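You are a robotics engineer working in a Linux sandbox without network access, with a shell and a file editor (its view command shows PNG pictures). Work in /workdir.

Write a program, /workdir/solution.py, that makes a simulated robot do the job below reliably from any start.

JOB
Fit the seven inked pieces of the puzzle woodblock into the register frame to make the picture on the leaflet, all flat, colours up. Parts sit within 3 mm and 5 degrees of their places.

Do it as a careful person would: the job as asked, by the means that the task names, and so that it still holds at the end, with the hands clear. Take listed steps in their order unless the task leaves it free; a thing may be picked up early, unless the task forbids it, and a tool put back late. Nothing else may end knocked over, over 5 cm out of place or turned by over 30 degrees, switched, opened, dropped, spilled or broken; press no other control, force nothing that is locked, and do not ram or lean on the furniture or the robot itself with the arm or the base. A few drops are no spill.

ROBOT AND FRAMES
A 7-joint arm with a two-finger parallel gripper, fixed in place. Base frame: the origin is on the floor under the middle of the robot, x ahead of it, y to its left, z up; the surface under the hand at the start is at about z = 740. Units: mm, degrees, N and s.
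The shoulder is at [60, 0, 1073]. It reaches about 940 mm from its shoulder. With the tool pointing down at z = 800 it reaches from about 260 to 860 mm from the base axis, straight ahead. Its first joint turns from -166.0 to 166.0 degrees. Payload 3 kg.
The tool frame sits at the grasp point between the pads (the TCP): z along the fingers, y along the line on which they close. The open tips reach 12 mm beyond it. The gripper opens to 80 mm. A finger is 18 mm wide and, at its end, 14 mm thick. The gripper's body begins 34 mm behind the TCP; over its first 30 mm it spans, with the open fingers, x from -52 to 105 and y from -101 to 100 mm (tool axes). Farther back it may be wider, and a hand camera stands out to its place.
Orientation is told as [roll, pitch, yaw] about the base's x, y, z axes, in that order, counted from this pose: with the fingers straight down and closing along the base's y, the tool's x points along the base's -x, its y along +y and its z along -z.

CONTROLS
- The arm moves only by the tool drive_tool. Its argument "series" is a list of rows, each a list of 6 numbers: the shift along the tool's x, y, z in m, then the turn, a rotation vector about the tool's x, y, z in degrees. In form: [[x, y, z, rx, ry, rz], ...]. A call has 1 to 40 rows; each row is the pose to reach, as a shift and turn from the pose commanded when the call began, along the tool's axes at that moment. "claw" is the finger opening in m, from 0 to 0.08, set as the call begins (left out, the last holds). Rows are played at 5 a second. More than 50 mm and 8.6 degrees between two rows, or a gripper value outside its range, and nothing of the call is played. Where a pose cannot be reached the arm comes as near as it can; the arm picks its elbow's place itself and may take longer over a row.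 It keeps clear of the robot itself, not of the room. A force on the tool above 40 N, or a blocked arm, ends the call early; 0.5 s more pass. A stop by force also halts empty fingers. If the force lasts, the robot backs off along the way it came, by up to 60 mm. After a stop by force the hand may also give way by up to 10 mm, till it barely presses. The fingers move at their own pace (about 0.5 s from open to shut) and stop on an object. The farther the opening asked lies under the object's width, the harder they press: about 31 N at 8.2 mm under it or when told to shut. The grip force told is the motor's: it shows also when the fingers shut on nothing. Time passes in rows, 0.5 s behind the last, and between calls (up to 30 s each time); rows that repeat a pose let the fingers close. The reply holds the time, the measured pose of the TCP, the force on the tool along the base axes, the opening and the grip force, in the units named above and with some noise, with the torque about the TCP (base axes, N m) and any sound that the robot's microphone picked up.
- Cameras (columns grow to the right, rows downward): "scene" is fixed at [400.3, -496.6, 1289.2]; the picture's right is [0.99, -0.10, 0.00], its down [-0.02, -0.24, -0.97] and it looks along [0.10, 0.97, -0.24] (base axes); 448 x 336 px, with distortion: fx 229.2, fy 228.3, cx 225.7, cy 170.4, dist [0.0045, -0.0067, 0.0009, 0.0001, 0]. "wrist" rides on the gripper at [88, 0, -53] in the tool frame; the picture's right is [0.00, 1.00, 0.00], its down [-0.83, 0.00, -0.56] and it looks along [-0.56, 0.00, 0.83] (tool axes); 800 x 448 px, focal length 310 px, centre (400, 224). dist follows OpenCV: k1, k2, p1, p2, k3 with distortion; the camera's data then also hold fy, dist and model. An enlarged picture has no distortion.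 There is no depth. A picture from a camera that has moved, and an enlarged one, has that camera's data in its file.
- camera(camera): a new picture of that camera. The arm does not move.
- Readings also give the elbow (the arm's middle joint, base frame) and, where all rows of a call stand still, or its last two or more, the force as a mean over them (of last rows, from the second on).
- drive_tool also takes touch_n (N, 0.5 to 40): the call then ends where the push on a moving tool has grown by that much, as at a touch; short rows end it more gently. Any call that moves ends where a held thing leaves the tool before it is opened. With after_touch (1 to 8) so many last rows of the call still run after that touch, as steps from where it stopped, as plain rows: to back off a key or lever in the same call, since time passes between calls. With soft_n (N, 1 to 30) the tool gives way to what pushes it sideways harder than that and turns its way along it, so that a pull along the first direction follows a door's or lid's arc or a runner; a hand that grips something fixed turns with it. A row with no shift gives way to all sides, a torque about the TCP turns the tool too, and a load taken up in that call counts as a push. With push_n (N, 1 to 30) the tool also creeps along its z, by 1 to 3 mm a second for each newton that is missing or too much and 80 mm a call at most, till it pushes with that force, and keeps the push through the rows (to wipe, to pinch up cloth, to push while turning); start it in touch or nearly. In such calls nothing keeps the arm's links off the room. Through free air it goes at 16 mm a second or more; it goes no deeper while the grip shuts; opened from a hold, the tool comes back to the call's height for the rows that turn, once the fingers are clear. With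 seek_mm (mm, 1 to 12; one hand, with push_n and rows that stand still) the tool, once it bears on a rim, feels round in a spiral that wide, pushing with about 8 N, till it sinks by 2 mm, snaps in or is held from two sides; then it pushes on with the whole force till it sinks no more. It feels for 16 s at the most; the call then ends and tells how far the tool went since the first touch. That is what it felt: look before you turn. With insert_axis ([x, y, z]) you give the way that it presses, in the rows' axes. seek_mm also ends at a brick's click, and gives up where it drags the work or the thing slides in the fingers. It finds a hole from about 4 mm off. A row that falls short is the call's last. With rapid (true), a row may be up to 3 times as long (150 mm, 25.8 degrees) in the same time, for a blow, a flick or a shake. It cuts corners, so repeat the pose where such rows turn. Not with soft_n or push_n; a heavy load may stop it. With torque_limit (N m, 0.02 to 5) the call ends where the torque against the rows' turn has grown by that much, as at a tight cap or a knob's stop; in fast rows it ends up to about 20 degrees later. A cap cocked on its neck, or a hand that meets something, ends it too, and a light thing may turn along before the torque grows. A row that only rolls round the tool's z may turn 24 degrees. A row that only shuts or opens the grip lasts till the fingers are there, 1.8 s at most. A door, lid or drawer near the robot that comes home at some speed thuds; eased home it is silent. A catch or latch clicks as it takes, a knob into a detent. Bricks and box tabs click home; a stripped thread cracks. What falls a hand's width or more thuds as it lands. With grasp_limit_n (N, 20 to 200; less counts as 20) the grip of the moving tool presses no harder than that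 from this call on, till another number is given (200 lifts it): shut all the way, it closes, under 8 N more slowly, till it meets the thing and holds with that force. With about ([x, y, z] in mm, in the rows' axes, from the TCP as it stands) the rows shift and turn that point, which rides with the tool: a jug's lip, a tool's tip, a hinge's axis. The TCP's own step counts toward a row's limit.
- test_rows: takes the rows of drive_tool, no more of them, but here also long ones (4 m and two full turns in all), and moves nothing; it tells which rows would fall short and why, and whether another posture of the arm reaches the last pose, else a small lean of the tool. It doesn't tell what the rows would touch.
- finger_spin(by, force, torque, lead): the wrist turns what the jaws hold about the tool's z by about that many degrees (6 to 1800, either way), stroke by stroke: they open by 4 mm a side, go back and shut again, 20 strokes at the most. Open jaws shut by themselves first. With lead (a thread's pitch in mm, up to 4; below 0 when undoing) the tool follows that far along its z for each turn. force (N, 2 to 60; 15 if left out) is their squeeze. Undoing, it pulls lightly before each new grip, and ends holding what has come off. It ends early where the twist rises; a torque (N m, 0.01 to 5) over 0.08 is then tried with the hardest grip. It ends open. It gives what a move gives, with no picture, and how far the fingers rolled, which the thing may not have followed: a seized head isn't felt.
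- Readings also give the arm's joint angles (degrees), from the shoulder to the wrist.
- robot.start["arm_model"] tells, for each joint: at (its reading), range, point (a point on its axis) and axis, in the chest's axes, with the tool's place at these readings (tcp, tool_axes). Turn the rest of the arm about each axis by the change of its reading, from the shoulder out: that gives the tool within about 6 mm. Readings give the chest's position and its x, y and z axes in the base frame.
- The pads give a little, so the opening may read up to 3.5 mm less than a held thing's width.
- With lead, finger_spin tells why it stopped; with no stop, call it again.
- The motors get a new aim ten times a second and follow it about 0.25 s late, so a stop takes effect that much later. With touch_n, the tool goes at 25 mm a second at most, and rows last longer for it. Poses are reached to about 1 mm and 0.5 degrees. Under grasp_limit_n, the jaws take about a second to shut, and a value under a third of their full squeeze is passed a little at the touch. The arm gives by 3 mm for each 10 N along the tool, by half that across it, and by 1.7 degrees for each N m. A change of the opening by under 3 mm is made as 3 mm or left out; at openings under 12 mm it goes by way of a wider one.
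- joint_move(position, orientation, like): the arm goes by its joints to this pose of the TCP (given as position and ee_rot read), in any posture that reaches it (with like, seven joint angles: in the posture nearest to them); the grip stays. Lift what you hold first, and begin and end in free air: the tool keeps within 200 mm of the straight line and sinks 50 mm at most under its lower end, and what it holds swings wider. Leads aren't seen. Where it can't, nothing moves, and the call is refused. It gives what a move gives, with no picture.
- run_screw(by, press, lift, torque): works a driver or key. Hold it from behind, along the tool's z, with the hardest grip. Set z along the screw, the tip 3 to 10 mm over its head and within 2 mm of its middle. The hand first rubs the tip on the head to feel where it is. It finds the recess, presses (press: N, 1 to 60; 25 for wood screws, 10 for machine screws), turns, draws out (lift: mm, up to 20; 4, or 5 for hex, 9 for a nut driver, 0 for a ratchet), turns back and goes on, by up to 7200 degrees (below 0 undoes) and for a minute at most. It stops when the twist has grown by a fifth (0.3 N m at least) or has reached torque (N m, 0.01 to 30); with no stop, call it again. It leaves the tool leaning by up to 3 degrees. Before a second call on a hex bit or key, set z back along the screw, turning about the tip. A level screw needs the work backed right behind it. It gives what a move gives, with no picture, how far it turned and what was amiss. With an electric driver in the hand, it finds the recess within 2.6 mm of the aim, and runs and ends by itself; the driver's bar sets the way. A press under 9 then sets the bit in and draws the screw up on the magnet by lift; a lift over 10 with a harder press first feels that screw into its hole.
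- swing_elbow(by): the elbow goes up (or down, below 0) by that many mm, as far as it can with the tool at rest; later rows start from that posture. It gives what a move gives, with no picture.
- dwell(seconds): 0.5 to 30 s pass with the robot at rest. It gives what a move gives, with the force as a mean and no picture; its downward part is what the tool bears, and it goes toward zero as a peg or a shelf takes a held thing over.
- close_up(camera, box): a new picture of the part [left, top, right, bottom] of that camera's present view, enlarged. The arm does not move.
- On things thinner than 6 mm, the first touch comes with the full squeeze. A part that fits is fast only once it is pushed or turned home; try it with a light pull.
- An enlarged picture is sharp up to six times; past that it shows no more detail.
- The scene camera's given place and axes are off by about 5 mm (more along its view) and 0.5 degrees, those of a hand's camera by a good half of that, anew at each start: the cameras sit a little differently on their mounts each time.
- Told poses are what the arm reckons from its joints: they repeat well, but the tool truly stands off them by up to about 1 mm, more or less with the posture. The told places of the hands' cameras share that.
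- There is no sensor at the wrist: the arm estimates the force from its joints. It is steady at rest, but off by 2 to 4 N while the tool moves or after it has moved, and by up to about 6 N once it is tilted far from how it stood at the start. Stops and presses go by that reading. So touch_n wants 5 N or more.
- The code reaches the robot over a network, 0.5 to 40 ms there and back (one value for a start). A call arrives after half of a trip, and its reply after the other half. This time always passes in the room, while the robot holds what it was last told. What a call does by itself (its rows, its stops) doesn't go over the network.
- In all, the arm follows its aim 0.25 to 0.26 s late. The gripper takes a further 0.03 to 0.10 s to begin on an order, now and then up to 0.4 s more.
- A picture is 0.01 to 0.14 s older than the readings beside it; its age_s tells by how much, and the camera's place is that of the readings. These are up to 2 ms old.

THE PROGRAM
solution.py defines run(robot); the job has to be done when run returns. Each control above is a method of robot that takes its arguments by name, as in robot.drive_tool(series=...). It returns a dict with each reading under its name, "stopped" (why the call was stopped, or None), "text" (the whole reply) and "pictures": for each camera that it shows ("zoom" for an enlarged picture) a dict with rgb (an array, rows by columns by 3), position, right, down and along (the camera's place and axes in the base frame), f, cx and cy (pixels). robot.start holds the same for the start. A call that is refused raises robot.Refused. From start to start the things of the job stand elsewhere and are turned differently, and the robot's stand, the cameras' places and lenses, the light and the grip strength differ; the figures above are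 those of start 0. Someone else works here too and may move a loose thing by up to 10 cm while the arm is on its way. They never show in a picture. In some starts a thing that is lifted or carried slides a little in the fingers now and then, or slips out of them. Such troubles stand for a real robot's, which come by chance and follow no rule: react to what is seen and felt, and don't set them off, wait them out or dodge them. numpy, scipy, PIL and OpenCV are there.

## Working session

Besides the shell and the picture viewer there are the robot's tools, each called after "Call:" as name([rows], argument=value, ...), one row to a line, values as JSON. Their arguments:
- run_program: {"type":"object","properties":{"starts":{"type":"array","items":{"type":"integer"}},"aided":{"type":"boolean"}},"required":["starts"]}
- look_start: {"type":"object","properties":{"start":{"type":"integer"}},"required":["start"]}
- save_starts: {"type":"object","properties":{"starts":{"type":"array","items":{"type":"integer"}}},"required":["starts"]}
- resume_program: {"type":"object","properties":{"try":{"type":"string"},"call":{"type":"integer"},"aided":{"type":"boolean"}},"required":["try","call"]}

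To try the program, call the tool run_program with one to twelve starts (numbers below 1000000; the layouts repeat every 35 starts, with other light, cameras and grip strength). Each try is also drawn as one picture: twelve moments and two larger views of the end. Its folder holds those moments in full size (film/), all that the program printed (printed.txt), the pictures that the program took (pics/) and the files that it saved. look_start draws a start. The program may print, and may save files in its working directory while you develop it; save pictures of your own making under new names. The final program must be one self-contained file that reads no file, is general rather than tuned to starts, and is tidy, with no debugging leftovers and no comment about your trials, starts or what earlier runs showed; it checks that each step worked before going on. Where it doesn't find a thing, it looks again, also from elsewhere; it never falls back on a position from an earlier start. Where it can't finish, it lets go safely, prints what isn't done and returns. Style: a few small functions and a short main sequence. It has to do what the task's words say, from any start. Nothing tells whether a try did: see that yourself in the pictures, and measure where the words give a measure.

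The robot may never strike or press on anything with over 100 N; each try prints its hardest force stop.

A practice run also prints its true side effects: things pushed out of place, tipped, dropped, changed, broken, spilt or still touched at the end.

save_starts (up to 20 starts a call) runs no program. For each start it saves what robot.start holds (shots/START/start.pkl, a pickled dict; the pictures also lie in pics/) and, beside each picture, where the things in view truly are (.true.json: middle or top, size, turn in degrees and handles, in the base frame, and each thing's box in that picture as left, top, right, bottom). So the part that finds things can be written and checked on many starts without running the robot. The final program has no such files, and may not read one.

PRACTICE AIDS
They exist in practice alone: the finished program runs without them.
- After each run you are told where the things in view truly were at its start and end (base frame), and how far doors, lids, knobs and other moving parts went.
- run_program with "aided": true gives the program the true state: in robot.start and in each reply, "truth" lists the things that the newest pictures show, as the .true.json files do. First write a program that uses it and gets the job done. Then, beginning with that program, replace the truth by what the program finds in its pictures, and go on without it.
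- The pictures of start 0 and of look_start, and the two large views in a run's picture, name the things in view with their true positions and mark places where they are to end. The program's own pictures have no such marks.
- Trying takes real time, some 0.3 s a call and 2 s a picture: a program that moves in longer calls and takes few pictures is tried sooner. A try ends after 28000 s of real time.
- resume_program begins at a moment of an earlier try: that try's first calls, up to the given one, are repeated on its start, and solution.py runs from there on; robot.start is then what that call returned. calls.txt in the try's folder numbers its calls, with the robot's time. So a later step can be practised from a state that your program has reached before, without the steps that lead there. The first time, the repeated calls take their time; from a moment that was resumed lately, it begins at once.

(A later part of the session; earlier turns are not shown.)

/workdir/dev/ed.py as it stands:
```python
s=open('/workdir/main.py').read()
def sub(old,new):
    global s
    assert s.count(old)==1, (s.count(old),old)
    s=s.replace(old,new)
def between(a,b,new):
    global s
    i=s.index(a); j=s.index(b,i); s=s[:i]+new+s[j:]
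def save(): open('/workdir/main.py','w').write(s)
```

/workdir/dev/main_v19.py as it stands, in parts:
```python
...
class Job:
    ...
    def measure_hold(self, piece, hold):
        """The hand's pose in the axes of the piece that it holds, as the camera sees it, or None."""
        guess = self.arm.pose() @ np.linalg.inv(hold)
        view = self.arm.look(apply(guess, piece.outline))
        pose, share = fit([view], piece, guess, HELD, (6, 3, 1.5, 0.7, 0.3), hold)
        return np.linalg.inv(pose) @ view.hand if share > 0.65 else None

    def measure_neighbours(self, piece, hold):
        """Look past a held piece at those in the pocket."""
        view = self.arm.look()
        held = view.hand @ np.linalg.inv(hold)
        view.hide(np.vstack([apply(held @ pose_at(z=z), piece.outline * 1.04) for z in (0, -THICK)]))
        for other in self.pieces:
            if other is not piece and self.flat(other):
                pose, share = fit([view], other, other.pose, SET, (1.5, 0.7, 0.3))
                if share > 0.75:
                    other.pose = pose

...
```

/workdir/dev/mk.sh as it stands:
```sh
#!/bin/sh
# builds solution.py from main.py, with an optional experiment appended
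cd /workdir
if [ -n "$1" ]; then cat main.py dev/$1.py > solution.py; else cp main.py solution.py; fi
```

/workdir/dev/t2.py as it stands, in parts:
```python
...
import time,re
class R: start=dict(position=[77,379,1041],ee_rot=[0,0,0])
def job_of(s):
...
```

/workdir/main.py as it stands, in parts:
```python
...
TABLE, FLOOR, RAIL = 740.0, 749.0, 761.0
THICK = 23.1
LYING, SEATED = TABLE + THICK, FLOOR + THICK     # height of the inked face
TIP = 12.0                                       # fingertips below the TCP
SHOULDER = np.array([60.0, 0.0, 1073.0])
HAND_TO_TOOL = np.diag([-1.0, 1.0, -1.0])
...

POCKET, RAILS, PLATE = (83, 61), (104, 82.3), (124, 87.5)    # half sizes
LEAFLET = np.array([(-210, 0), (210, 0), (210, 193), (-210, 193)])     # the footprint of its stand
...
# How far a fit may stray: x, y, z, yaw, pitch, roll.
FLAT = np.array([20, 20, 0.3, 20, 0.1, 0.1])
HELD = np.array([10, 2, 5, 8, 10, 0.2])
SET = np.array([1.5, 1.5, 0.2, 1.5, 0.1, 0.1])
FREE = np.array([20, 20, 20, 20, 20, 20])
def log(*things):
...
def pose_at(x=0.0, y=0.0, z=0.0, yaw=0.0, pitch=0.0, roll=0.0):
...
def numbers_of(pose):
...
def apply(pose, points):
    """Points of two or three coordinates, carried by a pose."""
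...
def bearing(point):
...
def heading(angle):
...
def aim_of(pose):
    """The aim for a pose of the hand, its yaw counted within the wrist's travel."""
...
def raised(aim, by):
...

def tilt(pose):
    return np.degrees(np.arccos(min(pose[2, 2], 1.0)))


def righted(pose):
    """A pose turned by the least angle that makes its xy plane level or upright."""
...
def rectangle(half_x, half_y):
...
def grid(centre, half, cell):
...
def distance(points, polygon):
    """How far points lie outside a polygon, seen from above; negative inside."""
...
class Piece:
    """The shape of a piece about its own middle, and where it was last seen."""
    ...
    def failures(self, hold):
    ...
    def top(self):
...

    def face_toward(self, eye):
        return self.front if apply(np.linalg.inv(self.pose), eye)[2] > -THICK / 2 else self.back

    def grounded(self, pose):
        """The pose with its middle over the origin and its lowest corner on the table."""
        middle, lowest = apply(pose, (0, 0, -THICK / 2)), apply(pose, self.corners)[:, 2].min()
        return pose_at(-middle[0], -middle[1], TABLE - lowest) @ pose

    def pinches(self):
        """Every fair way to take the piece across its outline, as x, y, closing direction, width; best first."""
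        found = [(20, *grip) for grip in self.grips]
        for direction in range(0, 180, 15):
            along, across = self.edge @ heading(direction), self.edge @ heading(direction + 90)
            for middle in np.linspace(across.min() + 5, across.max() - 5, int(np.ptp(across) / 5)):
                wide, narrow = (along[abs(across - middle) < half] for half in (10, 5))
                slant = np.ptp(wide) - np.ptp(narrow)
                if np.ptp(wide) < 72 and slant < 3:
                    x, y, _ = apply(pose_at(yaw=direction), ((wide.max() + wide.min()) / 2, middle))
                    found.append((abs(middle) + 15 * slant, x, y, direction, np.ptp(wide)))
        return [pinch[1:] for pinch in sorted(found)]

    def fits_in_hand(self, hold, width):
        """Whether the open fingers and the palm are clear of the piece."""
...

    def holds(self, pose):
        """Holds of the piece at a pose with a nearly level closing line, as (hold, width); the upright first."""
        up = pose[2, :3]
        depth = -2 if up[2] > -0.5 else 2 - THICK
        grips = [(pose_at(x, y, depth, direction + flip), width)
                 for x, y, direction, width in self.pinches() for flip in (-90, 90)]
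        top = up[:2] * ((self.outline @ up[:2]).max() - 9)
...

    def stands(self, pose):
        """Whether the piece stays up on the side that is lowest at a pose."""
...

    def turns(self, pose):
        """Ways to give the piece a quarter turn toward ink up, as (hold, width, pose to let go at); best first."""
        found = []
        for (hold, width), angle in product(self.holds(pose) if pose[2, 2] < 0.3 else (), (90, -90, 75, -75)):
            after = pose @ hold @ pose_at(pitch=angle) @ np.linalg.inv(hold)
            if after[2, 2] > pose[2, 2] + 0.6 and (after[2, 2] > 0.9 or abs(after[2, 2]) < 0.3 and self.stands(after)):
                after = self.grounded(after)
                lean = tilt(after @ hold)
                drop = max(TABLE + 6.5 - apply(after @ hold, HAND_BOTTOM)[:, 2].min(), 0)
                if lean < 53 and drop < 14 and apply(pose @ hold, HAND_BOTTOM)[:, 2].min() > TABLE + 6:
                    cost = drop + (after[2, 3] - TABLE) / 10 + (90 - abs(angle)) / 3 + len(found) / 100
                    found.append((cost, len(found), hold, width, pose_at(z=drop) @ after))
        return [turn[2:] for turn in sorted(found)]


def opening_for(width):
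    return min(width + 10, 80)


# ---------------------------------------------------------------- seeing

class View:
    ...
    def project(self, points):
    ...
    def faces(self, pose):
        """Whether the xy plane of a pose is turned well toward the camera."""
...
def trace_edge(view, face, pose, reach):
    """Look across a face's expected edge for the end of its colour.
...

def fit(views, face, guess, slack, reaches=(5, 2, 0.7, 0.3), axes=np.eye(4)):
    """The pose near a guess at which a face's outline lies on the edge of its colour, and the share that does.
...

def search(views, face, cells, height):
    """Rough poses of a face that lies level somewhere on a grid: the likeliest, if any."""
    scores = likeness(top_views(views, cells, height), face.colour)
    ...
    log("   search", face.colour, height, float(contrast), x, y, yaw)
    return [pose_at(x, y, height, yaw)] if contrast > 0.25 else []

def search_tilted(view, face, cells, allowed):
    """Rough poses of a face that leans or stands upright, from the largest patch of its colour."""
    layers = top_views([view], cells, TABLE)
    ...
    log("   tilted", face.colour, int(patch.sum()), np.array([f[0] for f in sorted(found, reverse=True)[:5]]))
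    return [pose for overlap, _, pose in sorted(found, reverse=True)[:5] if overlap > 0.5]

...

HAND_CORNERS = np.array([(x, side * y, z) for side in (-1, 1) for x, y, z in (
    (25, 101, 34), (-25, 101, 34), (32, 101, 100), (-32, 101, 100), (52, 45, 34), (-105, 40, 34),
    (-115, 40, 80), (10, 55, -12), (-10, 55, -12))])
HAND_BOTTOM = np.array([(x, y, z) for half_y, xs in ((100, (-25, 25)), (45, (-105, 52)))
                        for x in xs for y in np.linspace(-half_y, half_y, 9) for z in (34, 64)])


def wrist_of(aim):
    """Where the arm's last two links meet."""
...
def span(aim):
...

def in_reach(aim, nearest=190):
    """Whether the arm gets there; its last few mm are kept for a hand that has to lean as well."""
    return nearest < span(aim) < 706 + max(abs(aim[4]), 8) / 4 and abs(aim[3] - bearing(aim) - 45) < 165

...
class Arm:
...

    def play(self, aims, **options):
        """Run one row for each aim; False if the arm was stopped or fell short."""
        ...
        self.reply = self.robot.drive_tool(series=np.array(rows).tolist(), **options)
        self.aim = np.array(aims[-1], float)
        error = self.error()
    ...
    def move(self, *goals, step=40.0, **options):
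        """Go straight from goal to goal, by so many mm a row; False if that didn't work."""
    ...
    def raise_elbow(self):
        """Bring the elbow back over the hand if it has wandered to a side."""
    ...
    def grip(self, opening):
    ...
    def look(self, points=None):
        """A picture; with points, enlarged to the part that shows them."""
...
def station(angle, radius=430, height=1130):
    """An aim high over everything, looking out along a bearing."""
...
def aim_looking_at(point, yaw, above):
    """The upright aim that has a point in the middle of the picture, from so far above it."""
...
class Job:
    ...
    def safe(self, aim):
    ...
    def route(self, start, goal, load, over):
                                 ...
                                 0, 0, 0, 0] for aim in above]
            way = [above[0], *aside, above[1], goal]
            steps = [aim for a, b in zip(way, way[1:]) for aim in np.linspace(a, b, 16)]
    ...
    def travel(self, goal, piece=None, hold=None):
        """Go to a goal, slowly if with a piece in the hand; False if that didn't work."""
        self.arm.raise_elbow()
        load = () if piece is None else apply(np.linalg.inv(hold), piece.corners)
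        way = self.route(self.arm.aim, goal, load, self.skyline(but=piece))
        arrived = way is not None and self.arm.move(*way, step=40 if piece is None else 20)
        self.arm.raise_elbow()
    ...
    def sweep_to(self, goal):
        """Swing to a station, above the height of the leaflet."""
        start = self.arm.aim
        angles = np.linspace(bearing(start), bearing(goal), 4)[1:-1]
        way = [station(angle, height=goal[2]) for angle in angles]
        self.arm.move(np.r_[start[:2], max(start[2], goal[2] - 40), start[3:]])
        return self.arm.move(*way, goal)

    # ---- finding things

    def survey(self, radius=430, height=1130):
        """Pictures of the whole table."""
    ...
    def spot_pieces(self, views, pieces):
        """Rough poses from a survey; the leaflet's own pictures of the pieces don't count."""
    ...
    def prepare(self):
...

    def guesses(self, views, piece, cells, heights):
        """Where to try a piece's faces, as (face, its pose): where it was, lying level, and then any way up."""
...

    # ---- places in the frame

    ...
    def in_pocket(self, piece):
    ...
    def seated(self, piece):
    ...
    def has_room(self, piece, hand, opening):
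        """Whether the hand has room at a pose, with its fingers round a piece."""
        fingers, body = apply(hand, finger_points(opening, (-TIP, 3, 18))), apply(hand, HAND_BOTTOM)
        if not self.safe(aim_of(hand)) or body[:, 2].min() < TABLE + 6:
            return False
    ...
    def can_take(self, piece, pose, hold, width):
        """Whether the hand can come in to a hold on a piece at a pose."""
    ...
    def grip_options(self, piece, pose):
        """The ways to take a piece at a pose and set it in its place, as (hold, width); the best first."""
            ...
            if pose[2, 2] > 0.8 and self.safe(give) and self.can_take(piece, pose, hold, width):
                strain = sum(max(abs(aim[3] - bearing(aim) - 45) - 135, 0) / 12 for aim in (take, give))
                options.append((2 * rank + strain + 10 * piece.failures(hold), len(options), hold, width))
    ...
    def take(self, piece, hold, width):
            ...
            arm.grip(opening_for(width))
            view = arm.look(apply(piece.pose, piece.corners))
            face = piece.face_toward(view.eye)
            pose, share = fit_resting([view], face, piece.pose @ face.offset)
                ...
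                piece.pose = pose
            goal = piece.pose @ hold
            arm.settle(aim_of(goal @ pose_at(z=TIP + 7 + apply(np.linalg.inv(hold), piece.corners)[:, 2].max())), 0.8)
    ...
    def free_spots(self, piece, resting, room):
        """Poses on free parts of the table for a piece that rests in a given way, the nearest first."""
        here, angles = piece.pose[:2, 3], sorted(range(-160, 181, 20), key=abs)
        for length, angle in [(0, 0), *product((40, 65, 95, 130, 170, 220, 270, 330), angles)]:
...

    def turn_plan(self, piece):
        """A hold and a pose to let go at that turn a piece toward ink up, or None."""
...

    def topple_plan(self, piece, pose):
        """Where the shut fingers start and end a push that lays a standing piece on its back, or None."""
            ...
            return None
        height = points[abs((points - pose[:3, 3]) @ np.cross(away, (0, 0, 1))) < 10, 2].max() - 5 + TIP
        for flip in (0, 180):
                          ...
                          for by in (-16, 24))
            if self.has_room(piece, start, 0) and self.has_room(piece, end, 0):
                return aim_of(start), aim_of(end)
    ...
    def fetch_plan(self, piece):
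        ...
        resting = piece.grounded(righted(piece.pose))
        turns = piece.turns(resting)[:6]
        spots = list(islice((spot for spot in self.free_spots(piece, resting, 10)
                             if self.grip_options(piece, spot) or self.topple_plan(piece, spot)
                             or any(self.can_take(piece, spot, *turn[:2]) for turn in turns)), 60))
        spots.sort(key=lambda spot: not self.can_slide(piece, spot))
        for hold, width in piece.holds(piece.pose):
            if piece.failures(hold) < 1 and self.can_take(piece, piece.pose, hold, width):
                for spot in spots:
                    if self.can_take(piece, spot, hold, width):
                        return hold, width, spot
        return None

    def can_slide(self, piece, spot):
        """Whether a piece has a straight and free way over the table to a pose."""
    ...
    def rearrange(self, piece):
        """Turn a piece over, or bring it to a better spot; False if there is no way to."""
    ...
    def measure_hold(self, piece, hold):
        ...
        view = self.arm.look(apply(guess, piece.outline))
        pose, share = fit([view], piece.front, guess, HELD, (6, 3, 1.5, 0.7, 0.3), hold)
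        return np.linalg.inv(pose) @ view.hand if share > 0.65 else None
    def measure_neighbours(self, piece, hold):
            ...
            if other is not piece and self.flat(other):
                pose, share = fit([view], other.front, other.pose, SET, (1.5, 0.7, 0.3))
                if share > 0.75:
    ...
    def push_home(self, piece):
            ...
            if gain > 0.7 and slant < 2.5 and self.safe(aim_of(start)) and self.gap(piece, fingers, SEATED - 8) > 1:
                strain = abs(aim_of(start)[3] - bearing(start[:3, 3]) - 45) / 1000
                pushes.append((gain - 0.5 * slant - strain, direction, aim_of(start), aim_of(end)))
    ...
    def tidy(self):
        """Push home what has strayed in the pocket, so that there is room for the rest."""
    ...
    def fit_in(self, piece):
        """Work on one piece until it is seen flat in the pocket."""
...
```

```bash
cd /workdir && cp main.py dev/main_v20.py && cat > /tmp/e1.py <<'E'
exec(open('/workdir/dev/ed.py').read())

# ---- piece-based fit
between('''    def face_toward(self, eye):''', '''    def grounded(self, pose):''', '''    def lowest(self, pose):
        return apply(pose, self.corners)[:, 2].min()

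    def sights(self, views, pose):
        """Which face shows in which picture, as (view, face)."""
        return [(view, face) for view in views for face in (self.front, self.back) if view.faces(pose @ face.offset)]

''')
sub('''        middle, lowest = apply(pose, (0, 0, -THICK / 2)), apply(pose, self.corners)[:, 2].min()
        return pose_at(-middle[0], -middle[1], TABLE - lowest) @ pose''',
'''        return pose_at(*-apply(pose, (0, 0, -THICK / 2))[:2], TABLE - self.lowest(pose)) @ pose''')

between('def fit(views, face, guess', 'def search(views, face, cells, height):', '''def fit(views, piece, guess, slack, reaches=(5, 2, 0.7, 0.3), axes=None):
    """The pose near a guess at which a piece's outline lies on the edge of its colour, and the share that does.

    slack tells how far the piece may stray along and about the base's axes, or axes given in its own.
    """
    def moved(shift):
        return guess @ axes @ pose_at(*shift) @ np.linalg.inv(axes)

    def misses(shift):
        pose = moved(shift)
        expected = np.array([view.project(apply(pose @ face.offset, face.edge)) for view, face in sights])
        return (((expected - pixels) * across).sum(-1) / noise)[found]

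    def costs(shift):
        miss = misses(shift)
        return np.r_[np.sign(miss) * np.sqrt(np.log1p(miss ** 2) * 40 / len(miss)), shift / slack]

    sights = piece.sights(views, guess)
    if not sights:
        return guess, 0.0
    if axes is None:
        axes = np.linalg.inv(guess) @ pose_at(*guess[:3, 3])
    shift = np.zeros(6)
    per_mm = np.array([[view.focal / np.linalg.norm(guess[:3, 3] - view.eye)] for view, _ in sights])
    for reach in reaches:
        traces = [trace_edge(view, face, moved(shift) @ face.offset, reach) for view, face in sights]
        pixels, across, in_sight, found = map(np.array, zip(*traces))
        if found.mean() < 0.2:
            return guess, 0.0
        noise = np.maximum(0.4, per_mm * max(0.1, reach / 4))
        shift = least_squares(costs, shift, max_nfev=25).x
    share = (abs(misses(shift)) < np.maximum(2.5, 0.6 * per_mm / noise * found)[found]).sum() / in_sight.sum()
    log("   fit", piece.name, len(sights), "sight", in_sight.mean(), "share", share, "rms", float(np.median(abs(misses(shift)))), "shift", shift)
    return moved(shift), share


def fit_resting(views, piece, guess):
    """Like fit, for a piece at rest: squarely on the table or on the pocket's floor, if it may be."""
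    pose, share = fit(views, piece, guess, FREE)
    square = righted(pose)
    lift = min(TABLE - piece.lowest(square), FLOOR - piece.lowest(square), key=abs)
    doubt = 4 if len(views) == 1 else 2
    if share > 0.5 and tilt(np.linalg.inv(square) @ pose) < doubt and abs(lift) < doubt:
        resting = fit(views, piece, pose_at(z=lift) @ square, LEVEL, (2, 0.7, 0.3))
        if resting[1] > share - 0.2:
            return resting
    return pose, share


''')
sub('FLAT = np.array([20, 20, 0.3, 20, 0.1, 0.1])','LEVEL = np.array([20, 20, 0.3, 20, 0.1, 0.1])')
sub('''    """Rough poses of a face that lies level somewhere on a grid: the likeliest, if any."""''',
    '''    """Rough poses of a piece whose face lies level somewhere on a grid: the likeliest, if any."""''')
sub('return [pose_at(x, y, height, yaw)] if contrast > 0.25 else []','return [pose_at(x, y, height, yaw) @ face.offset] if contrast > 0.25 else []')
sub('''    """Rough poses of a face that leans or stands upright, from the largest patch of its colour."""''',
    '''    """Rough poses of a piece that leans or stands upright, from the largest patch of a face's colour."""''')
sub('return [pose for overlap, _, pose in sorted(found, reverse=True)[:5] if overlap > 0.5]','return [pose @ face.offset for overlap, _, pose in sorted(found, reverse=True)[:4] if overlap > 0.5]')

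between('''    def guesses(self, views, piece, cells, heights):''', '''    # ---- places in the frame''', '''    def guesses(self, views, piece, cells):
        """Poses to try for a piece: where it was, lying level, and with several pictures any way up."""
        yield piece.pose
        heights = (LYING, SEATED, SEATED + 12, SEATED + THICK) if len(views) > 1 else (LYING,)
        for face, height in product((piece.front, piece.back), heights):
            yield from search(views, face, cells, height)
        if len(views) > 2:
            in_front = distance(apply(np.linalg.inv(self.leaflet), cells), rectangle(260, 300) + [0, 300]) > 0
            off_frame = distance(cells, apply(self.frame, rectangle(*PLATE))) > 5
            for (face, allowed), view in product(((piece.front, in_front), (piece.back, in_front & off_frame)), views):
                yield from search_tilted(view, face, cells, allowed)

    def recognise(self, views, piece, cells):
        """Find a piece on a grid; True if it shows. Unless it lies flat on the table, that takes two pictures."""
        best = 0.72
        piece.seen = False
        for guess in self.guesses(views, piece, cells):
            pose, share = fit_resting(views, piece, guess)
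            height = piece.lowest(pose) - TABLE
            lying = abs(pose[2, 2]) > 0.9999 and abs(height) < 2
            if share > best and height > -4 and (lying or len(piece.sights(views, pose)) > 1):
                best, piece.pose, piece.seen = share, pose, True
            if best > 0.88:
                break
        return piece.seen

    def views_of(self, spot, points=None):
        """Pictures of a spot from one side after another; with points, enlarged to show them."""
        for above, turn in product((125, 200, 280), (0, 110, 180, -70, 55)):
            aim = aim_looking_at(spot, bearing(spot) + turn, above)
            if self.safe(aim) and in_reach(aim, 245) and self.travel(aim):
                self.arm.grip(80)
                yield self.arm.look(points)

    def inspect_pocket(self):
        """Measure the pieces in the pocket, from two sides to tell their height."""
        spot = self.frame[:3, 3]
        views = list(islice(self.views_of(spot, apply(self.frame, rectangle(*RAILS))), 2))
        for piece in filter(self.in_pocket, self.pieces):
            self.recognise(views, piece, grid(spot, 130, 1.6))

    def inspect(self, piece):
        """Look where a piece was, from all round if need be, and note the others there; True if it shows."""
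        if self.in_pocket(piece):
            self.inspect_pocket()
            if piece.seen:
                return True
        spot = np.r_[piece.pose[:2, 3], max(piece.top(), LYING)]
        cells, views = grid(spot, 160, 1.6), []
        pictures = self.views_of(spot)
        for count in (1, 4):
            views += islice(pictures, count)
            if views and self.recognise(views, piece, cells):
                for other in self.pieces:
                    if other is not piece and other.pose is not None and not self.in_pocket(other):
                        self.recognise(views[-1:], other, cells)
                return True
        return False

    def locate(self, piece):
        """Find a piece where it was, or else anywhere on the table."""
        last = piece.pose
        if last is not None and self.inspect(piece):
            return True
        for radius, height in ((430, 1130), (540, 1100)):
            self.spot_pieces(self.survey(radius, height), [piece])
            if piece.pose is not None and self.inspect(piece):
                return True
        piece.pose = last
        return False

''')

between('''            view = arm.look(apply(piece.pose, piece.corners))
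            face =''', '''            goal = piece.pose @ hold''', '''            if abs(piece.pose[2, 2]) > 0.8:
                pose, share = fit([arm.look(apply(piece.pose, piece.corners))], piece, piece.pose, LEVEL)
                if share < 0.7 or np.linalg.norm(pose[:3, 3] - piece.pose[:3, 3]) > 4:
                    log("  moved?", share)
                    piece.failed_holds.append((hold, 0.35))
                    return False
                piece.pose = pose
''')
sub('fit([view], piece.front, guess, HELD,','fit([view], piece, guess, HELD,')
sub('fit([view], other.front, other.pose, SET,','fit([view], other, other.pose, SET,')

# ---- fingertips over the table
sub('''        if not self.safe(aim_of(hand)) or body[:, 2].min() < TABLE + 6:''','''        if not self.safe(aim_of(hand)) or body[:, 2].min() < TABLE + 6 or fingers[:, 2].min() < TABLE + 1:''')

# ---- arm: rows, reach test
between('''    def play(self, aims, **options):''','''        self.aim = np.array(aims[-1], float)''','''    def rows(self, aims):
        origin = np.linalg.inv(pose_at(*self.aim))
        return [(np.r_[HAND_TO_TOOL @ step[:3, 3] / 1000,
                       HAND_TO_TOOL @ Rotation.from_matrix(step[:3, :3]).as_rotvec(degrees=True)]).tolist()
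                for step in (origin @ pose_at(*aim) for aim in aims)]

    def can_pass(self, *goals):
        """Whether the joints can take the hand through some goals."""
        aims = [aim for a, b in zip((self.aim, *goals), goals) for aim in np.linspace(a, b, 7)[1:]]
        try:
            reply = self.robot.test_rows(series=self.rows(aims))
            log("   test", reply["text"])
            return "would fall short" not in reply
        except self.robot.Refused:
            return False

    def play(self, aims, **options):
        """Run one row for each aim; False if the arm was stopped or fell short."""
        self.reply = self.robot.drive_tool(series=self.rows(aims), **options)
''')

# ---- routes round the base
sub('''def tilt(pose):''','''def arc(start, end):
    """Aims from one to another, on a curve round the robot."""
    count = 2 + int(abs(bearing(end) - bearing(start)) / 25)
    aims = np.linspace(start, end, count)
    polar = [(np.linalg.norm(aim[:2] - SHOULDER[:2]), bearing(aim)) for aim in (start, end)]
    aims[:, :2] = [SHOULDER[:2] + radius * heading(angle) for radius, angle in np.linspace(*polar, count)]
    return aims


def tilt(pose):''')
sub('way = [above[0], *aside, above[1], goal]','way = [above[0], *arc(*aside), above[1], goal]')
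between('''        arrived = way is not None and self.arm.move(*way''','''        self.arm.raise_elbow()
        return arrived''','''        arrived = way is not None and self.arm.move(*way[:-2], step=40 if piece is None else 20)
        arrived = arrived and self.arm.move(*way[-2:], step=15)
''')
between('''        start = self.arm.aim
        angles =''','''    # ---- finding things''','''        start = self.arm.aim
        above = np.r_[start[:2], max(start[2], goal[2] - 40), start[3:]]
        return self.arm.move(above, *arc(station(bearing(start), height=goal[2]), goal)[1:])

''')

# ---- pinches and turns
between('''    def pinches(self):''','''    def fits_in_hand''','''    def pinches(self, first):
        """Every fair way to take the piece across its outline, as x, y, closing direction, width; best first."""
        found = [(20, *grip) for grip in self.grips]
        for direction in first + np.arange(0, 180, 15):
            along, across = self.edge @ heading(direction), self.edge @ heading(direction + 90)
            for middle in np.linspace(across.min() + 5, across.max() - 5, int(np.ptp(across) / 5)):
                wide, narrow = (along[abs(across - middle) < half] for half in (10, 5))
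                slant = np.ptp(wide) - np.ptp(narrow)
                if np.ptp(wide) < 72 and slant < 4.2:
                    x, y, _ = apply(pose_at(yaw=direction), ((wide.max() + wide.min()) / 2, middle))
                    found.append((abs(middle) + 15 * slant, x, y, direction, np.ptp(wide)))
        return [pinch[1:] for pinch in sorted(found)]

''')
sub('''        grips = [(pose_at(x, y, depth, direction + flip), width)
                 for x, y, direction, width in self.pinches() for flip in (-90, 90)]''','''        level = np.degrees(np.arctan2(up[0], -up[1])) if abs(up[2]) < 0.99 else 0
        grips = [(pose_at(x, y, depth, direction + flip), width)
                 for x, y, direction, width in self.pinches(level) for flip in (-90, 90)]''')
between('''    def turns(self, pose):''','''def opening_for''','''    def turns(self, pose):
        """Ways to give the piece a quarter turn toward ink up, as (hold, width, pose to let go at); best first."""
        found = []
        for (hold, width), angle in product(self.holds(pose) if pose[2, 2] < 0.3 else (), (90, -90, 75, -75, 60, -60)):
            after = self.grounded(pose @ hold @ pose_at(pitch=angle) @ np.linalg.inv(hold))
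            if after[2, 2] > 0.8 or pose[2, 2] < -0.3 and abs(after[2, 2]) < 0.3 and self.stands(after):
                drop = max(sunk(after @ hold), 0)
                if tilt(after @ hold) < 53 and drop < 10 and sunk(pose @ hold) < 0.5:
                    cost = drop + (after[2, 3] - TABLE) / 10 + (90 - abs(angle)) / 3 + len(found) / 100
                    found.append((cost, len(found), hold, width, pose_at(z=drop) @ after))
        return [turn[2:] for turn in sorted(found)]


def sunk(hand):
    """By how much a hand is too near the table, with its body or its fingertips."""
    body, fingers = (apply(hand, points)[:, 2].min() for points in (HAND_BOTTOM, FINGERTIPS))
    return TABLE + max(6.5 - body, 1.5 - fingers)


''')
sub('''        if not self.safe(aim_of(hand)) or body[:, 2].min() < TABLE + 6 or fingers[:, 2].min() < TABLE + 1:''','''        if sunk(hand) > 0.5 or not self.safe(aim_of(hand)):''')
between('HAND_CORNERS = np.array','def wrist_of(aim):','')
sub('''POCKET, RAILS, PLATE =''','''HAND_CORNERS = np.array([(x, side * y, z) for side in (-1, 1) for x, y, z in (
    (25, 101, 34), (-25, 101, 34), (32, 101, 100), (-32, 101, 100), (52, 45, 34), (-105, 40, 34),
    (-115, 40, 80), (10, 55, -12), (-10, 55, -12))])
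HAND_BOTTOM = np.array([(x, y, z) for half_y, xs in ((100, (-25, 25)), (45, (-105, 52)))
                        for x in xs for y in np.linspace(-half_y, half_y, 9) for z in (34, 64)])
FINGERTIPS = np.array([(x, y, -TIP) for x in (-9, 9) for y in (-50, 50)])

POCKET, RAILS, PLATE =''')

between('''    def turn_plan(self, piece):''','''    def topple_plan''','''    def can_carry(self, piece, hold, width, spot):
        """Whether the hand has room to let a piece go at a spot, and the joints can take it there."""
        take, give = (pose @ hold for pose in (piece.pose, spot))
        return self.can_take(piece, spot, hold, width) and self.arm.can_pass(
            raised(aim_of(take), 60), aim_of(take), raised(aim_of(give), 40), aim_of(give), aim_of(give @ pose_at(z=35)))

    def at_ease(self, piece, pose, hold, width):
        """Whether a hold on a piece at a pose leaves the arm room and travel to turn it."""
        aim = aim_of(pose @ hold)
        return 270 < span(aim) < 670 and abs(twist(aim)) < 140 and self.can_take(piece, pose, hold, width)

    def turn_plan(self, piece):
        """A hold and a pose to let go at that turn a piece toward ink up, or None."""
        turns = [turn for turn in piece.turns(piece.pose)
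                 if piece.failures(turn[0]) < 1 and self.at_ease(piece, piece.pose, *turn[:2])]
        for (hold, width, after), room in product(turns[:4], (45, 20)):
            spots = (spot for spot in self.free_spots(piece, after, room) if self.at_ease(piece, spot, hold, width))
            for spot in islice(spots, 8):
                if self.can_carry(piece, hold, width, spot):
                    return hold, width, spot
        return None

''')
sub('''def in_reach(aim, nearest=190):''','''def twist(aim):
    """How far the last joint is off the middle of its travel."""
    return aim[3] - bearing(aim) - 45


def in_reach(aim, nearest=190):''')
sub('and abs(aim[3] - bearing(aim) - 45) < 165','and abs(twist(aim)) < 165')
sub('max(abs(aim[3] - bearing(aim) - 45) - 135, 0)','max(abs(twist(aim)) - 135, 0)')
sub('strain = abs(aim_of(start)[3] - bearing(start[:3, 3]) - 45) / 1000','strain = abs(twist(aim_of(start))) / 1000')

between('''        height = points[abs((points''','''            if self.has_room(piece, start, 0) and''','''        height = points[abs((points - pose[:3, 3]) @ np.cross(away, (0, 0, 1))) < 10, 2].max() - 8 - TABLE
        for flip in (0, 180):
            start, end = (pose_at(*(pose[:3, 3] + away * by)[:2], TABLE + up + TIP, np.degrees(np.arctan2(away[1], away[0])) + flip)
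                          for by, up in ((-14, height), (24, np.hypot(height, THICK) + 3)))
''')
between('''        turns = piece.turns(resting)[:6]''','''    def can_slide''','''        turns = piece.turns(resting)[:6]
        spots = list(islice((spot for spot in self.free_spots(piece, resting, 10) if not np.allclose(spot, piece.pose, atol=0.5)
                             and (self.grip_options(piece, spot) or not turns and self.topple_plan(piece, spot)
                                  or any(self.at_ease(piece, spot, *turn[:2]) for turn in turns))), 60))
        spots.sort(key=lambda spot: not self.can_slide(piece, spot))
        for hold, width in piece.holds(piece.pose):
            if piece.failures(hold) < 1 and self.can_take(piece, piece.pose, hold, width):
                for spot in islice((spot for spot in spots if self.can_take(piece, spot, hold, width)), 4):
                    if self.can_carry(piece, hold, width, spot):
                        return hold, width, spot
        return None

''')
save()
E
python3 /tmp/e1.py && python3 -c "import main" && python3 dev/t3.py
```

```text
hull 10 0.4
    [ -0.  -7. -21.] 64 [761. -25.] [764.  50.] up -0.26 drop 1.0 h 30.0
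    [  0.   6. -21.] 69 [761. -25.] [764.  50.] up -0.26 drop 1.0 h 30.0
    [ -0.  -7. -21.] 64 [761.  46.] [768. -29.] up -0.26 drop 4.0 h 33.0
  then 3
    [-0. -7. -2.] 64 [758. -15.] [767.  45.] up 0.87 drop 0.0
    [-0. -7. -2.] 64 [758.  35.] [767. -25.] up 0.87 drop 0.0
sea 127 0.4
    [-62.   2. -21.] 36 [761.  42.] [881. -48.] up -0.0 drop 0.0 h 165.0
    [-67.   2. -21.] 36 [761.  42.] [886. -48.] up -0.0 drop 0.0 h 165.0
    [-82.   0. -21.] 34 [761.  42.] [900. -48.] up -0.0 drop 0.0 h 165.0
  then 114
    [-62.   2.  -2.] 36 [881. -42.] [762.  48.] up 1.0 drop 1.0
    [-67.   2.  -2.] 36 [886. -42.] [762.  48.] up 1.0 drop 1.0
headland 46 0.3
    [-34.  -3. -21.] 24 [761.  42.] [806. -48.] up -0.0 drop 0.0 h 76.0
    [-25.  -3. -21.] 29 [761.  46.] [797. -44.] up -0.0 drop 0.0 h 76.0
    [-29.  -3. -21.] 27 [761.  46.] [802. -44.] up -0.0 drop 0.0 h 76.0
  then 103
    [-20.  -3.  -2.] 29 [792. -42.] [762.  48.] up 1.0 drop 1.0
    [-25.  -3.  -2.] 29 [797. -42.] [762.  48.] up 1.0 drop 1.0
sail 28 0.3
    [  1.  24. -21.] 33 [761.  46.] [795. -44.] up -0.0 drop 3.0 h 74.0
    [ -2.  -4. -21.] 48 [761. -25.] [768.  50.] up -0.26 drop 0.0 h 75.0
    [ -2.   1. -21.] 46 [761. -25.] [773.  50.] up -0.26 drop 0.0 h 75.0
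  then 54
    [ 1. 24. -2.] 33 [792. -42.] [762.  48.] up 1.0 drop 1.0
    [-0. 15. -2.] 39 [783. -25.] [771.  50.] up 0.97 drop 0.0
sky 48 0.2
    [-28. -10. -21.] 71 [761.  42.] [818. -48.] up -0.0 drop 0.0 h 93.0
    [-18. -10. -21.] 71 [761.  42.] [808. -48.] up -0.0 drop 0.0 h 93.0
    [-23. -10. -21.] 71 [761.  42.] [813. -48.] up -0.0 drop 0.0 h 93.0
  then 108
    [-28. -10.  -2.] 71 [818. -42.] [762.  48.] up 1.0 drop 1.0
    [-18. -10.  -2.] 71 [808. -42.] [762.  48.] up 1.0 drop 1.0
sun 2 0.6
    [  0.  -1. -21.] 41 [761. -25.] [764.  50.] up -0.26 drop 4.0 h 45.0
    [  0.  -1. -21.] 41 [761.  46.] [768. -29.] up -0.26 drop 7.0 h 48.0
  then 24
    [-1.  5. -2.] 41 [762. -25.] [766.  50.] up 0.97 drop 0.0
    [-1.  9. -2.] 41 [767. -25.] [767.  50.] up 0.97 drop 0.0
cloud 53 0.3
    [ -5. -27. -21.] 31 [761.  42.] [803. -48.] up -0.0 drop 0.0 h 87.0
    [ -5. -32. -21.] 30 [761.  42.] [808. -48.] up -0.0 drop 0.0 h 87.0
    [ -6. -37. -21.] 29 [761.  42.] [812. -48.] up -0.0 drop 0.0 h 87.0
  then 101
    [ -5. -26.  -2.] 30 [802. -42.] [762.  48.] up 1.0 drop 1.0
    [ -3. -18.  -2.] 34 [793. -42.] [762.  48.] up 1.0 drop 1.0
```

```bash
cd /workdir && cat > /tmp/e2.py <<'E'
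exec(open('/workdir/dev/ed.py').read())
sub('''        here, angles = piece.pose[:2, 3], sorted(range(-160, 181, 20), key=abs)''','''        here, angles = apply(piece.pose, (0, 0, -THICK / 2))[:2], sorted(range(-160, 181, 20), key=abs)''')
sub('if not np.allclose(spot, piece.pose, atol=0.5)','if abs(apply(spot - piece.pose, piece.corners)).max() > 5')
save()
E
python3 /tmp/e2.py
cat > dev/exp_flip.py <<'E'


def reverse_turns(self, pose):
    found = []
    for (hold, width), angle in product(self.holds(pose) if pose[2, 2] > -0.3 else (), (90, -90, 75, -75, 60, -60)):
        after = self.grounded(pose @ hold @ pose_at(pitch=angle) @ np.linalg.inv(hold))
        if after[2, 2] < -0.8 or pose[2, 2] > 0.3 and abs(after[2, 2]) < 0.3 and self.stands(after):
            drop = max(sunk(after @ hold), 0)
            if tilt(after @ hold) < 53 and drop < 10 and sunk(pose @ hold) < 0.5:
                cost = drop + (after[2, 3] - TABLE) / 10 + (90 - abs(angle)) / 3 + len(found) / 100
                found.append((cost, len(found), hold, width, pose_at(z=drop) @ after))
    return [turn[2:] for turn in sorted(found)]


def run(robot):
    job = Job(robot)
    job.prepare()
    for piece in job.pieces:
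        turns = Piece.turns
        Piece.turns = reverse_turns
        topple, job.topple_plan = job.topple_plan, lambda *a: None
        options, job.grip_options = job.grip_options, lambda *a: []
        for _ in range(5):
            if not job.locate(piece):
                break
            log("EXP located", piece.name, "up", float(piece.pose[2, 2]), numbers_of(piece.pose), job.arm.reply["time_s"])
            if piece.pose[2, 2] < -0.9 or not job.rearrange(piece):
                break
        Piece.turns, job.topple_plan, job.grip_options = turns, topple, options
        log("EXP done", piece.name)
        piece.failed_holds = []
        if piece.pose is not None:
            job.fit_in(piece)
            job.tidy()
    print([piece.name for piece in job.pieces if not job.seated(piece)])
E
dev/mk.sh exp_flip; python3 dev/t2.py 1 2 5 7 10 2>&1 | tail -20
```

```text
AttributeError: 'R' object has no attribute 'test_rows'

During handling of the above exception, another exception occurred:

Traceback (most recent call last):
  File "/workdir/dev/t2.py", line 19, in <module>
    t=time.time(); pl=j.fetch_plan(p)
                      ~~~~~~~~~~~~^^^
  File "/workdir/main.py", line 1060, in fetch_plan
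    if self.can_carry(piece, hold, width, spot):
       ~~~~~~~~~~~~~~^^^^^^^^^^^^^^^^^^^^^^^^^^
  File "/workdir/main.py", line 1017, in can_carry
    return self.can_take(piece, spot, hold, width) and self.arm.can_pass(
                                                       ~~~~~~~~~~~~~~~~~^
  File "/workdir/main.py", line 631, in can_pass
    except self.robot.Refused:
           ^^^^^^^^^^^^^^^^^^
AttributeError: 'R' object has no attribute 'Refused'
```

```bash
cd /workdir && sed -i 's/^class R: start=dict(position=\[77,379,1041\],ee_rot=\[0,0,0\])/class R:\n    start=dict(position=[77,379,1041],ee_rot=[0,0,0])\n    Refused=KeyError\n    def test_rows(self,series): return {"text":""}/' dev/t2.py && python3 dev/t2.py 1 2 5 7 10 11 12 13 16 31 2>&1 | tail -20
```

```text
1 sky (array([-28., -10.,  -2.,   0., -25.,   0.]), 71, array([-74., -60.,   0.,   0.,   0.,   0.]), np.True_) 1.1
1 sun (array([  5.,  -9.,  -2., -60.,   0.,   0.]), 41, array([-37., -14.,   0.,   0.,   0.,   0.]), np.True_) 1.0
2 cloud (array([  9.,  27.,  -2., 105.,  42.,   0.]), 64, array([-90., -94.,   0.,  -0.,   0.,   0.]), np.True_) 1.0
5 sail (array([ -3., -23.,  -2., -90.,  15.,   0.]), 53, array([ 68., 261.,   0.,  -0.,   0.,   0.]), np.False_) 0.5
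7 sail (array([   0.,  -15.,   -2., -105.,   15.,    0.]), 52, array([-57.,  31.,   0.,   0.,   0.,   0.]), np.True_) 0.7
Traceback (most recent call last):
  File "/workdir/dev/t2.py", line 19, in <module>
    j=job_of(s)
  File "/workdir/dev/t2.py", line 13, in job_of
    for p in j.pieces: p.pose=pose_of(p,T[p.name+' piece'])
                                        ~^^^^^^^^^^^^^^^^^
KeyError: 'hull piece'
```

Call:
run_program(starts=[4,6,0,9])

```text
start 4: the program ran to its end; ended at 2171 s after 1286 calls; force stops 2, the hardest at 40 N; side effects: none; picture: runs/022_start4/film.png
truly, at the start (base frame, mm): sea piece middle [697.0, 152.0, 752.0], turned 29.0 degrees; hull piece middle [328.0, 405.0, 752.0], turned 17.0 degrees; sail piece middle [644.0, 537.0, 752.0], turned -146.0 degrees; headland piece middle [252.0, 694.0, 752.0], turned 26.0 degrees; sun piece middle [420.0, 337.0, 752.0], turned 59.0 degrees; sky piece middle [487.0, 674.0, 752.0], turned 97.0 degrees; cloud piece middle [314.0, 596.0, 752.0], turned 97.0 degrees
truly, at the end (base frame, mm): sea piece middle [501.0, 387.0, 761.0], turned -51.0 degrees; hull piece middle [497.0, 419.0, 761.0], turned -51.0 degrees; sail piece middle [724.0, 284.0, 776.0], turned -146.0 degrees; headland piece middle [556.0, 375.0, 761.0], turned -51.0 degrees; sun piece middle [577.0, 394.0, 761.0], turned -50.0 degrees; sky piece middle [576.0, 402.0, 761.0], turned -51.0 degrees; cloud piece middle [512.0, 464.0, 761.0], turned -51.0 degrees; leaflet middle [779.0, 616.0, 873.0], turned -51.0 degrees
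['sail']

start 6: the program ran to its end; ended at 2172 s after 1242 calls; force stops 0; side effects: none; picture: runs/022_start6/film.png
truly, at the start (base frame, mm): sea piece middle [407.0, -171.0, 752.0], turned 158.0 degrees; hull piece middle [448.0, 54.0, 752.0], turned -115.0 degrees; sail piece middle [773.0, -257.0, 752.0], turned -165.0 degrees; headland piece middle [543.0, 331.0, 752.0], turned 152.0 degrees; sun piece middle [673.0, -187.0, 752.0], turned 45.0 degrees; sky piece middle [738.0, 37.0, 752.0], turned 94.0 degrees; cloud piece middle [689.0, 418.0, 752.0], turned -143.0 degrees
truly, at the end (base frame, mm): sea piece middle [544.0, 103.0, 761.0], turned -91.0 degrees; hull piece middle [420.0, -36.0, 752.0], turned -78.0 degrees; sail piece middle [762.0, -282.0, 776.0], turned -164.0 degrees; headland piece middle [579.0, 58.0, 761.0], turned -91.0 degrees; sun piece middle [606.0, 58.0, 761.0], turned -92.0 degrees; sky piece middle [610.0, 65.0, 761.0], turned -91.0 degrees; cloud piece middle [662.0, 396.0, 784.0], turned 173.0 degrees; leaflet middle [904.0, 98.0, 873.0], turned -91.0 degrees
['hull', 'sail', 'cloud']

start 0: the program ran to its end; ended at 2068 s after 1291 calls; force stops 0; side effects: none; picture: runs/022_start0/film.png
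truly, at the start (base frame, mm): sea piece middle [519.0, 252.0, 752.0], turned 51.0 degrees; hull piece middle [151.0, 408.0, 752.0], turned -141.0 degrees; sail piece middle [631.0, 380.0, 752.0], turned 50.0 degrees; headland piece middle [141.0, 625.0, 752.0], turned 144.0 degrees; sun piece middle [789.0, 328.0, 752.0], turned -119.0 degrees; sky piece middle [149.0, 786.0, 752.0], turned 144.0 degrees; cloud piece middle [277.0, 690.0, 752.0], turned 74.0 degrees
truly, at the end (base frame, mm): sea piece middle [445.0, 464.0, 761.0], turned -39.0 degrees; hull piece middle [175.0, 385.0, 752.0], turned 116.0 degrees; sail piece middle [637.0, 369.0, 776.0], turned 7.0 degrees; headland piece middle [130.0, 640.0, 778.0], turned -137.0 degrees; sun piece middle [518.0, 484.0, 761.0], turned -40.0 degrees; sky piece middle [515.0, 491.0, 761.0], turned -39.0 degrees; cloud piece middle [442.0, 542.0, 761.0], turned -40.0 degrees; leaflet middle [599.0, 778.0, 873.0], turned -39.0 degrees
['hull', 'headland', 'sail']

start 9: the program ran to its end; ended at 1911 s after 1324 calls; force stops 0; side effects: none; picture: runs/022_start9/film.png
truly, at the start (base frame, mm): sea piece middle [414.0, -281.0, 752.0], turned -113.0 degrees; hull piece middle [539.0, 155.0, 752.0], turned -1.0 degrees; sail piece middle [792.0, -100.0, 752.0], turned -57.0 degrees; headland piece middle [474.0, 13.0, 752.0], turned 135.0 degrees; sun piece middle [763.0, -289.0, 752.0], turned 115.0 degrees; sky piece middle [620.0, 300.0, 752.0], turned -85.0 degrees
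truly, at the end (base frame, mm): hull piece middle [670.0, 108.0, 752.0], turned 31.0 degrees; cloud piece middle [577.0, 215.0, 784.0], turned -5.0 degrees
['hull', 'sail', 'cloud']
```

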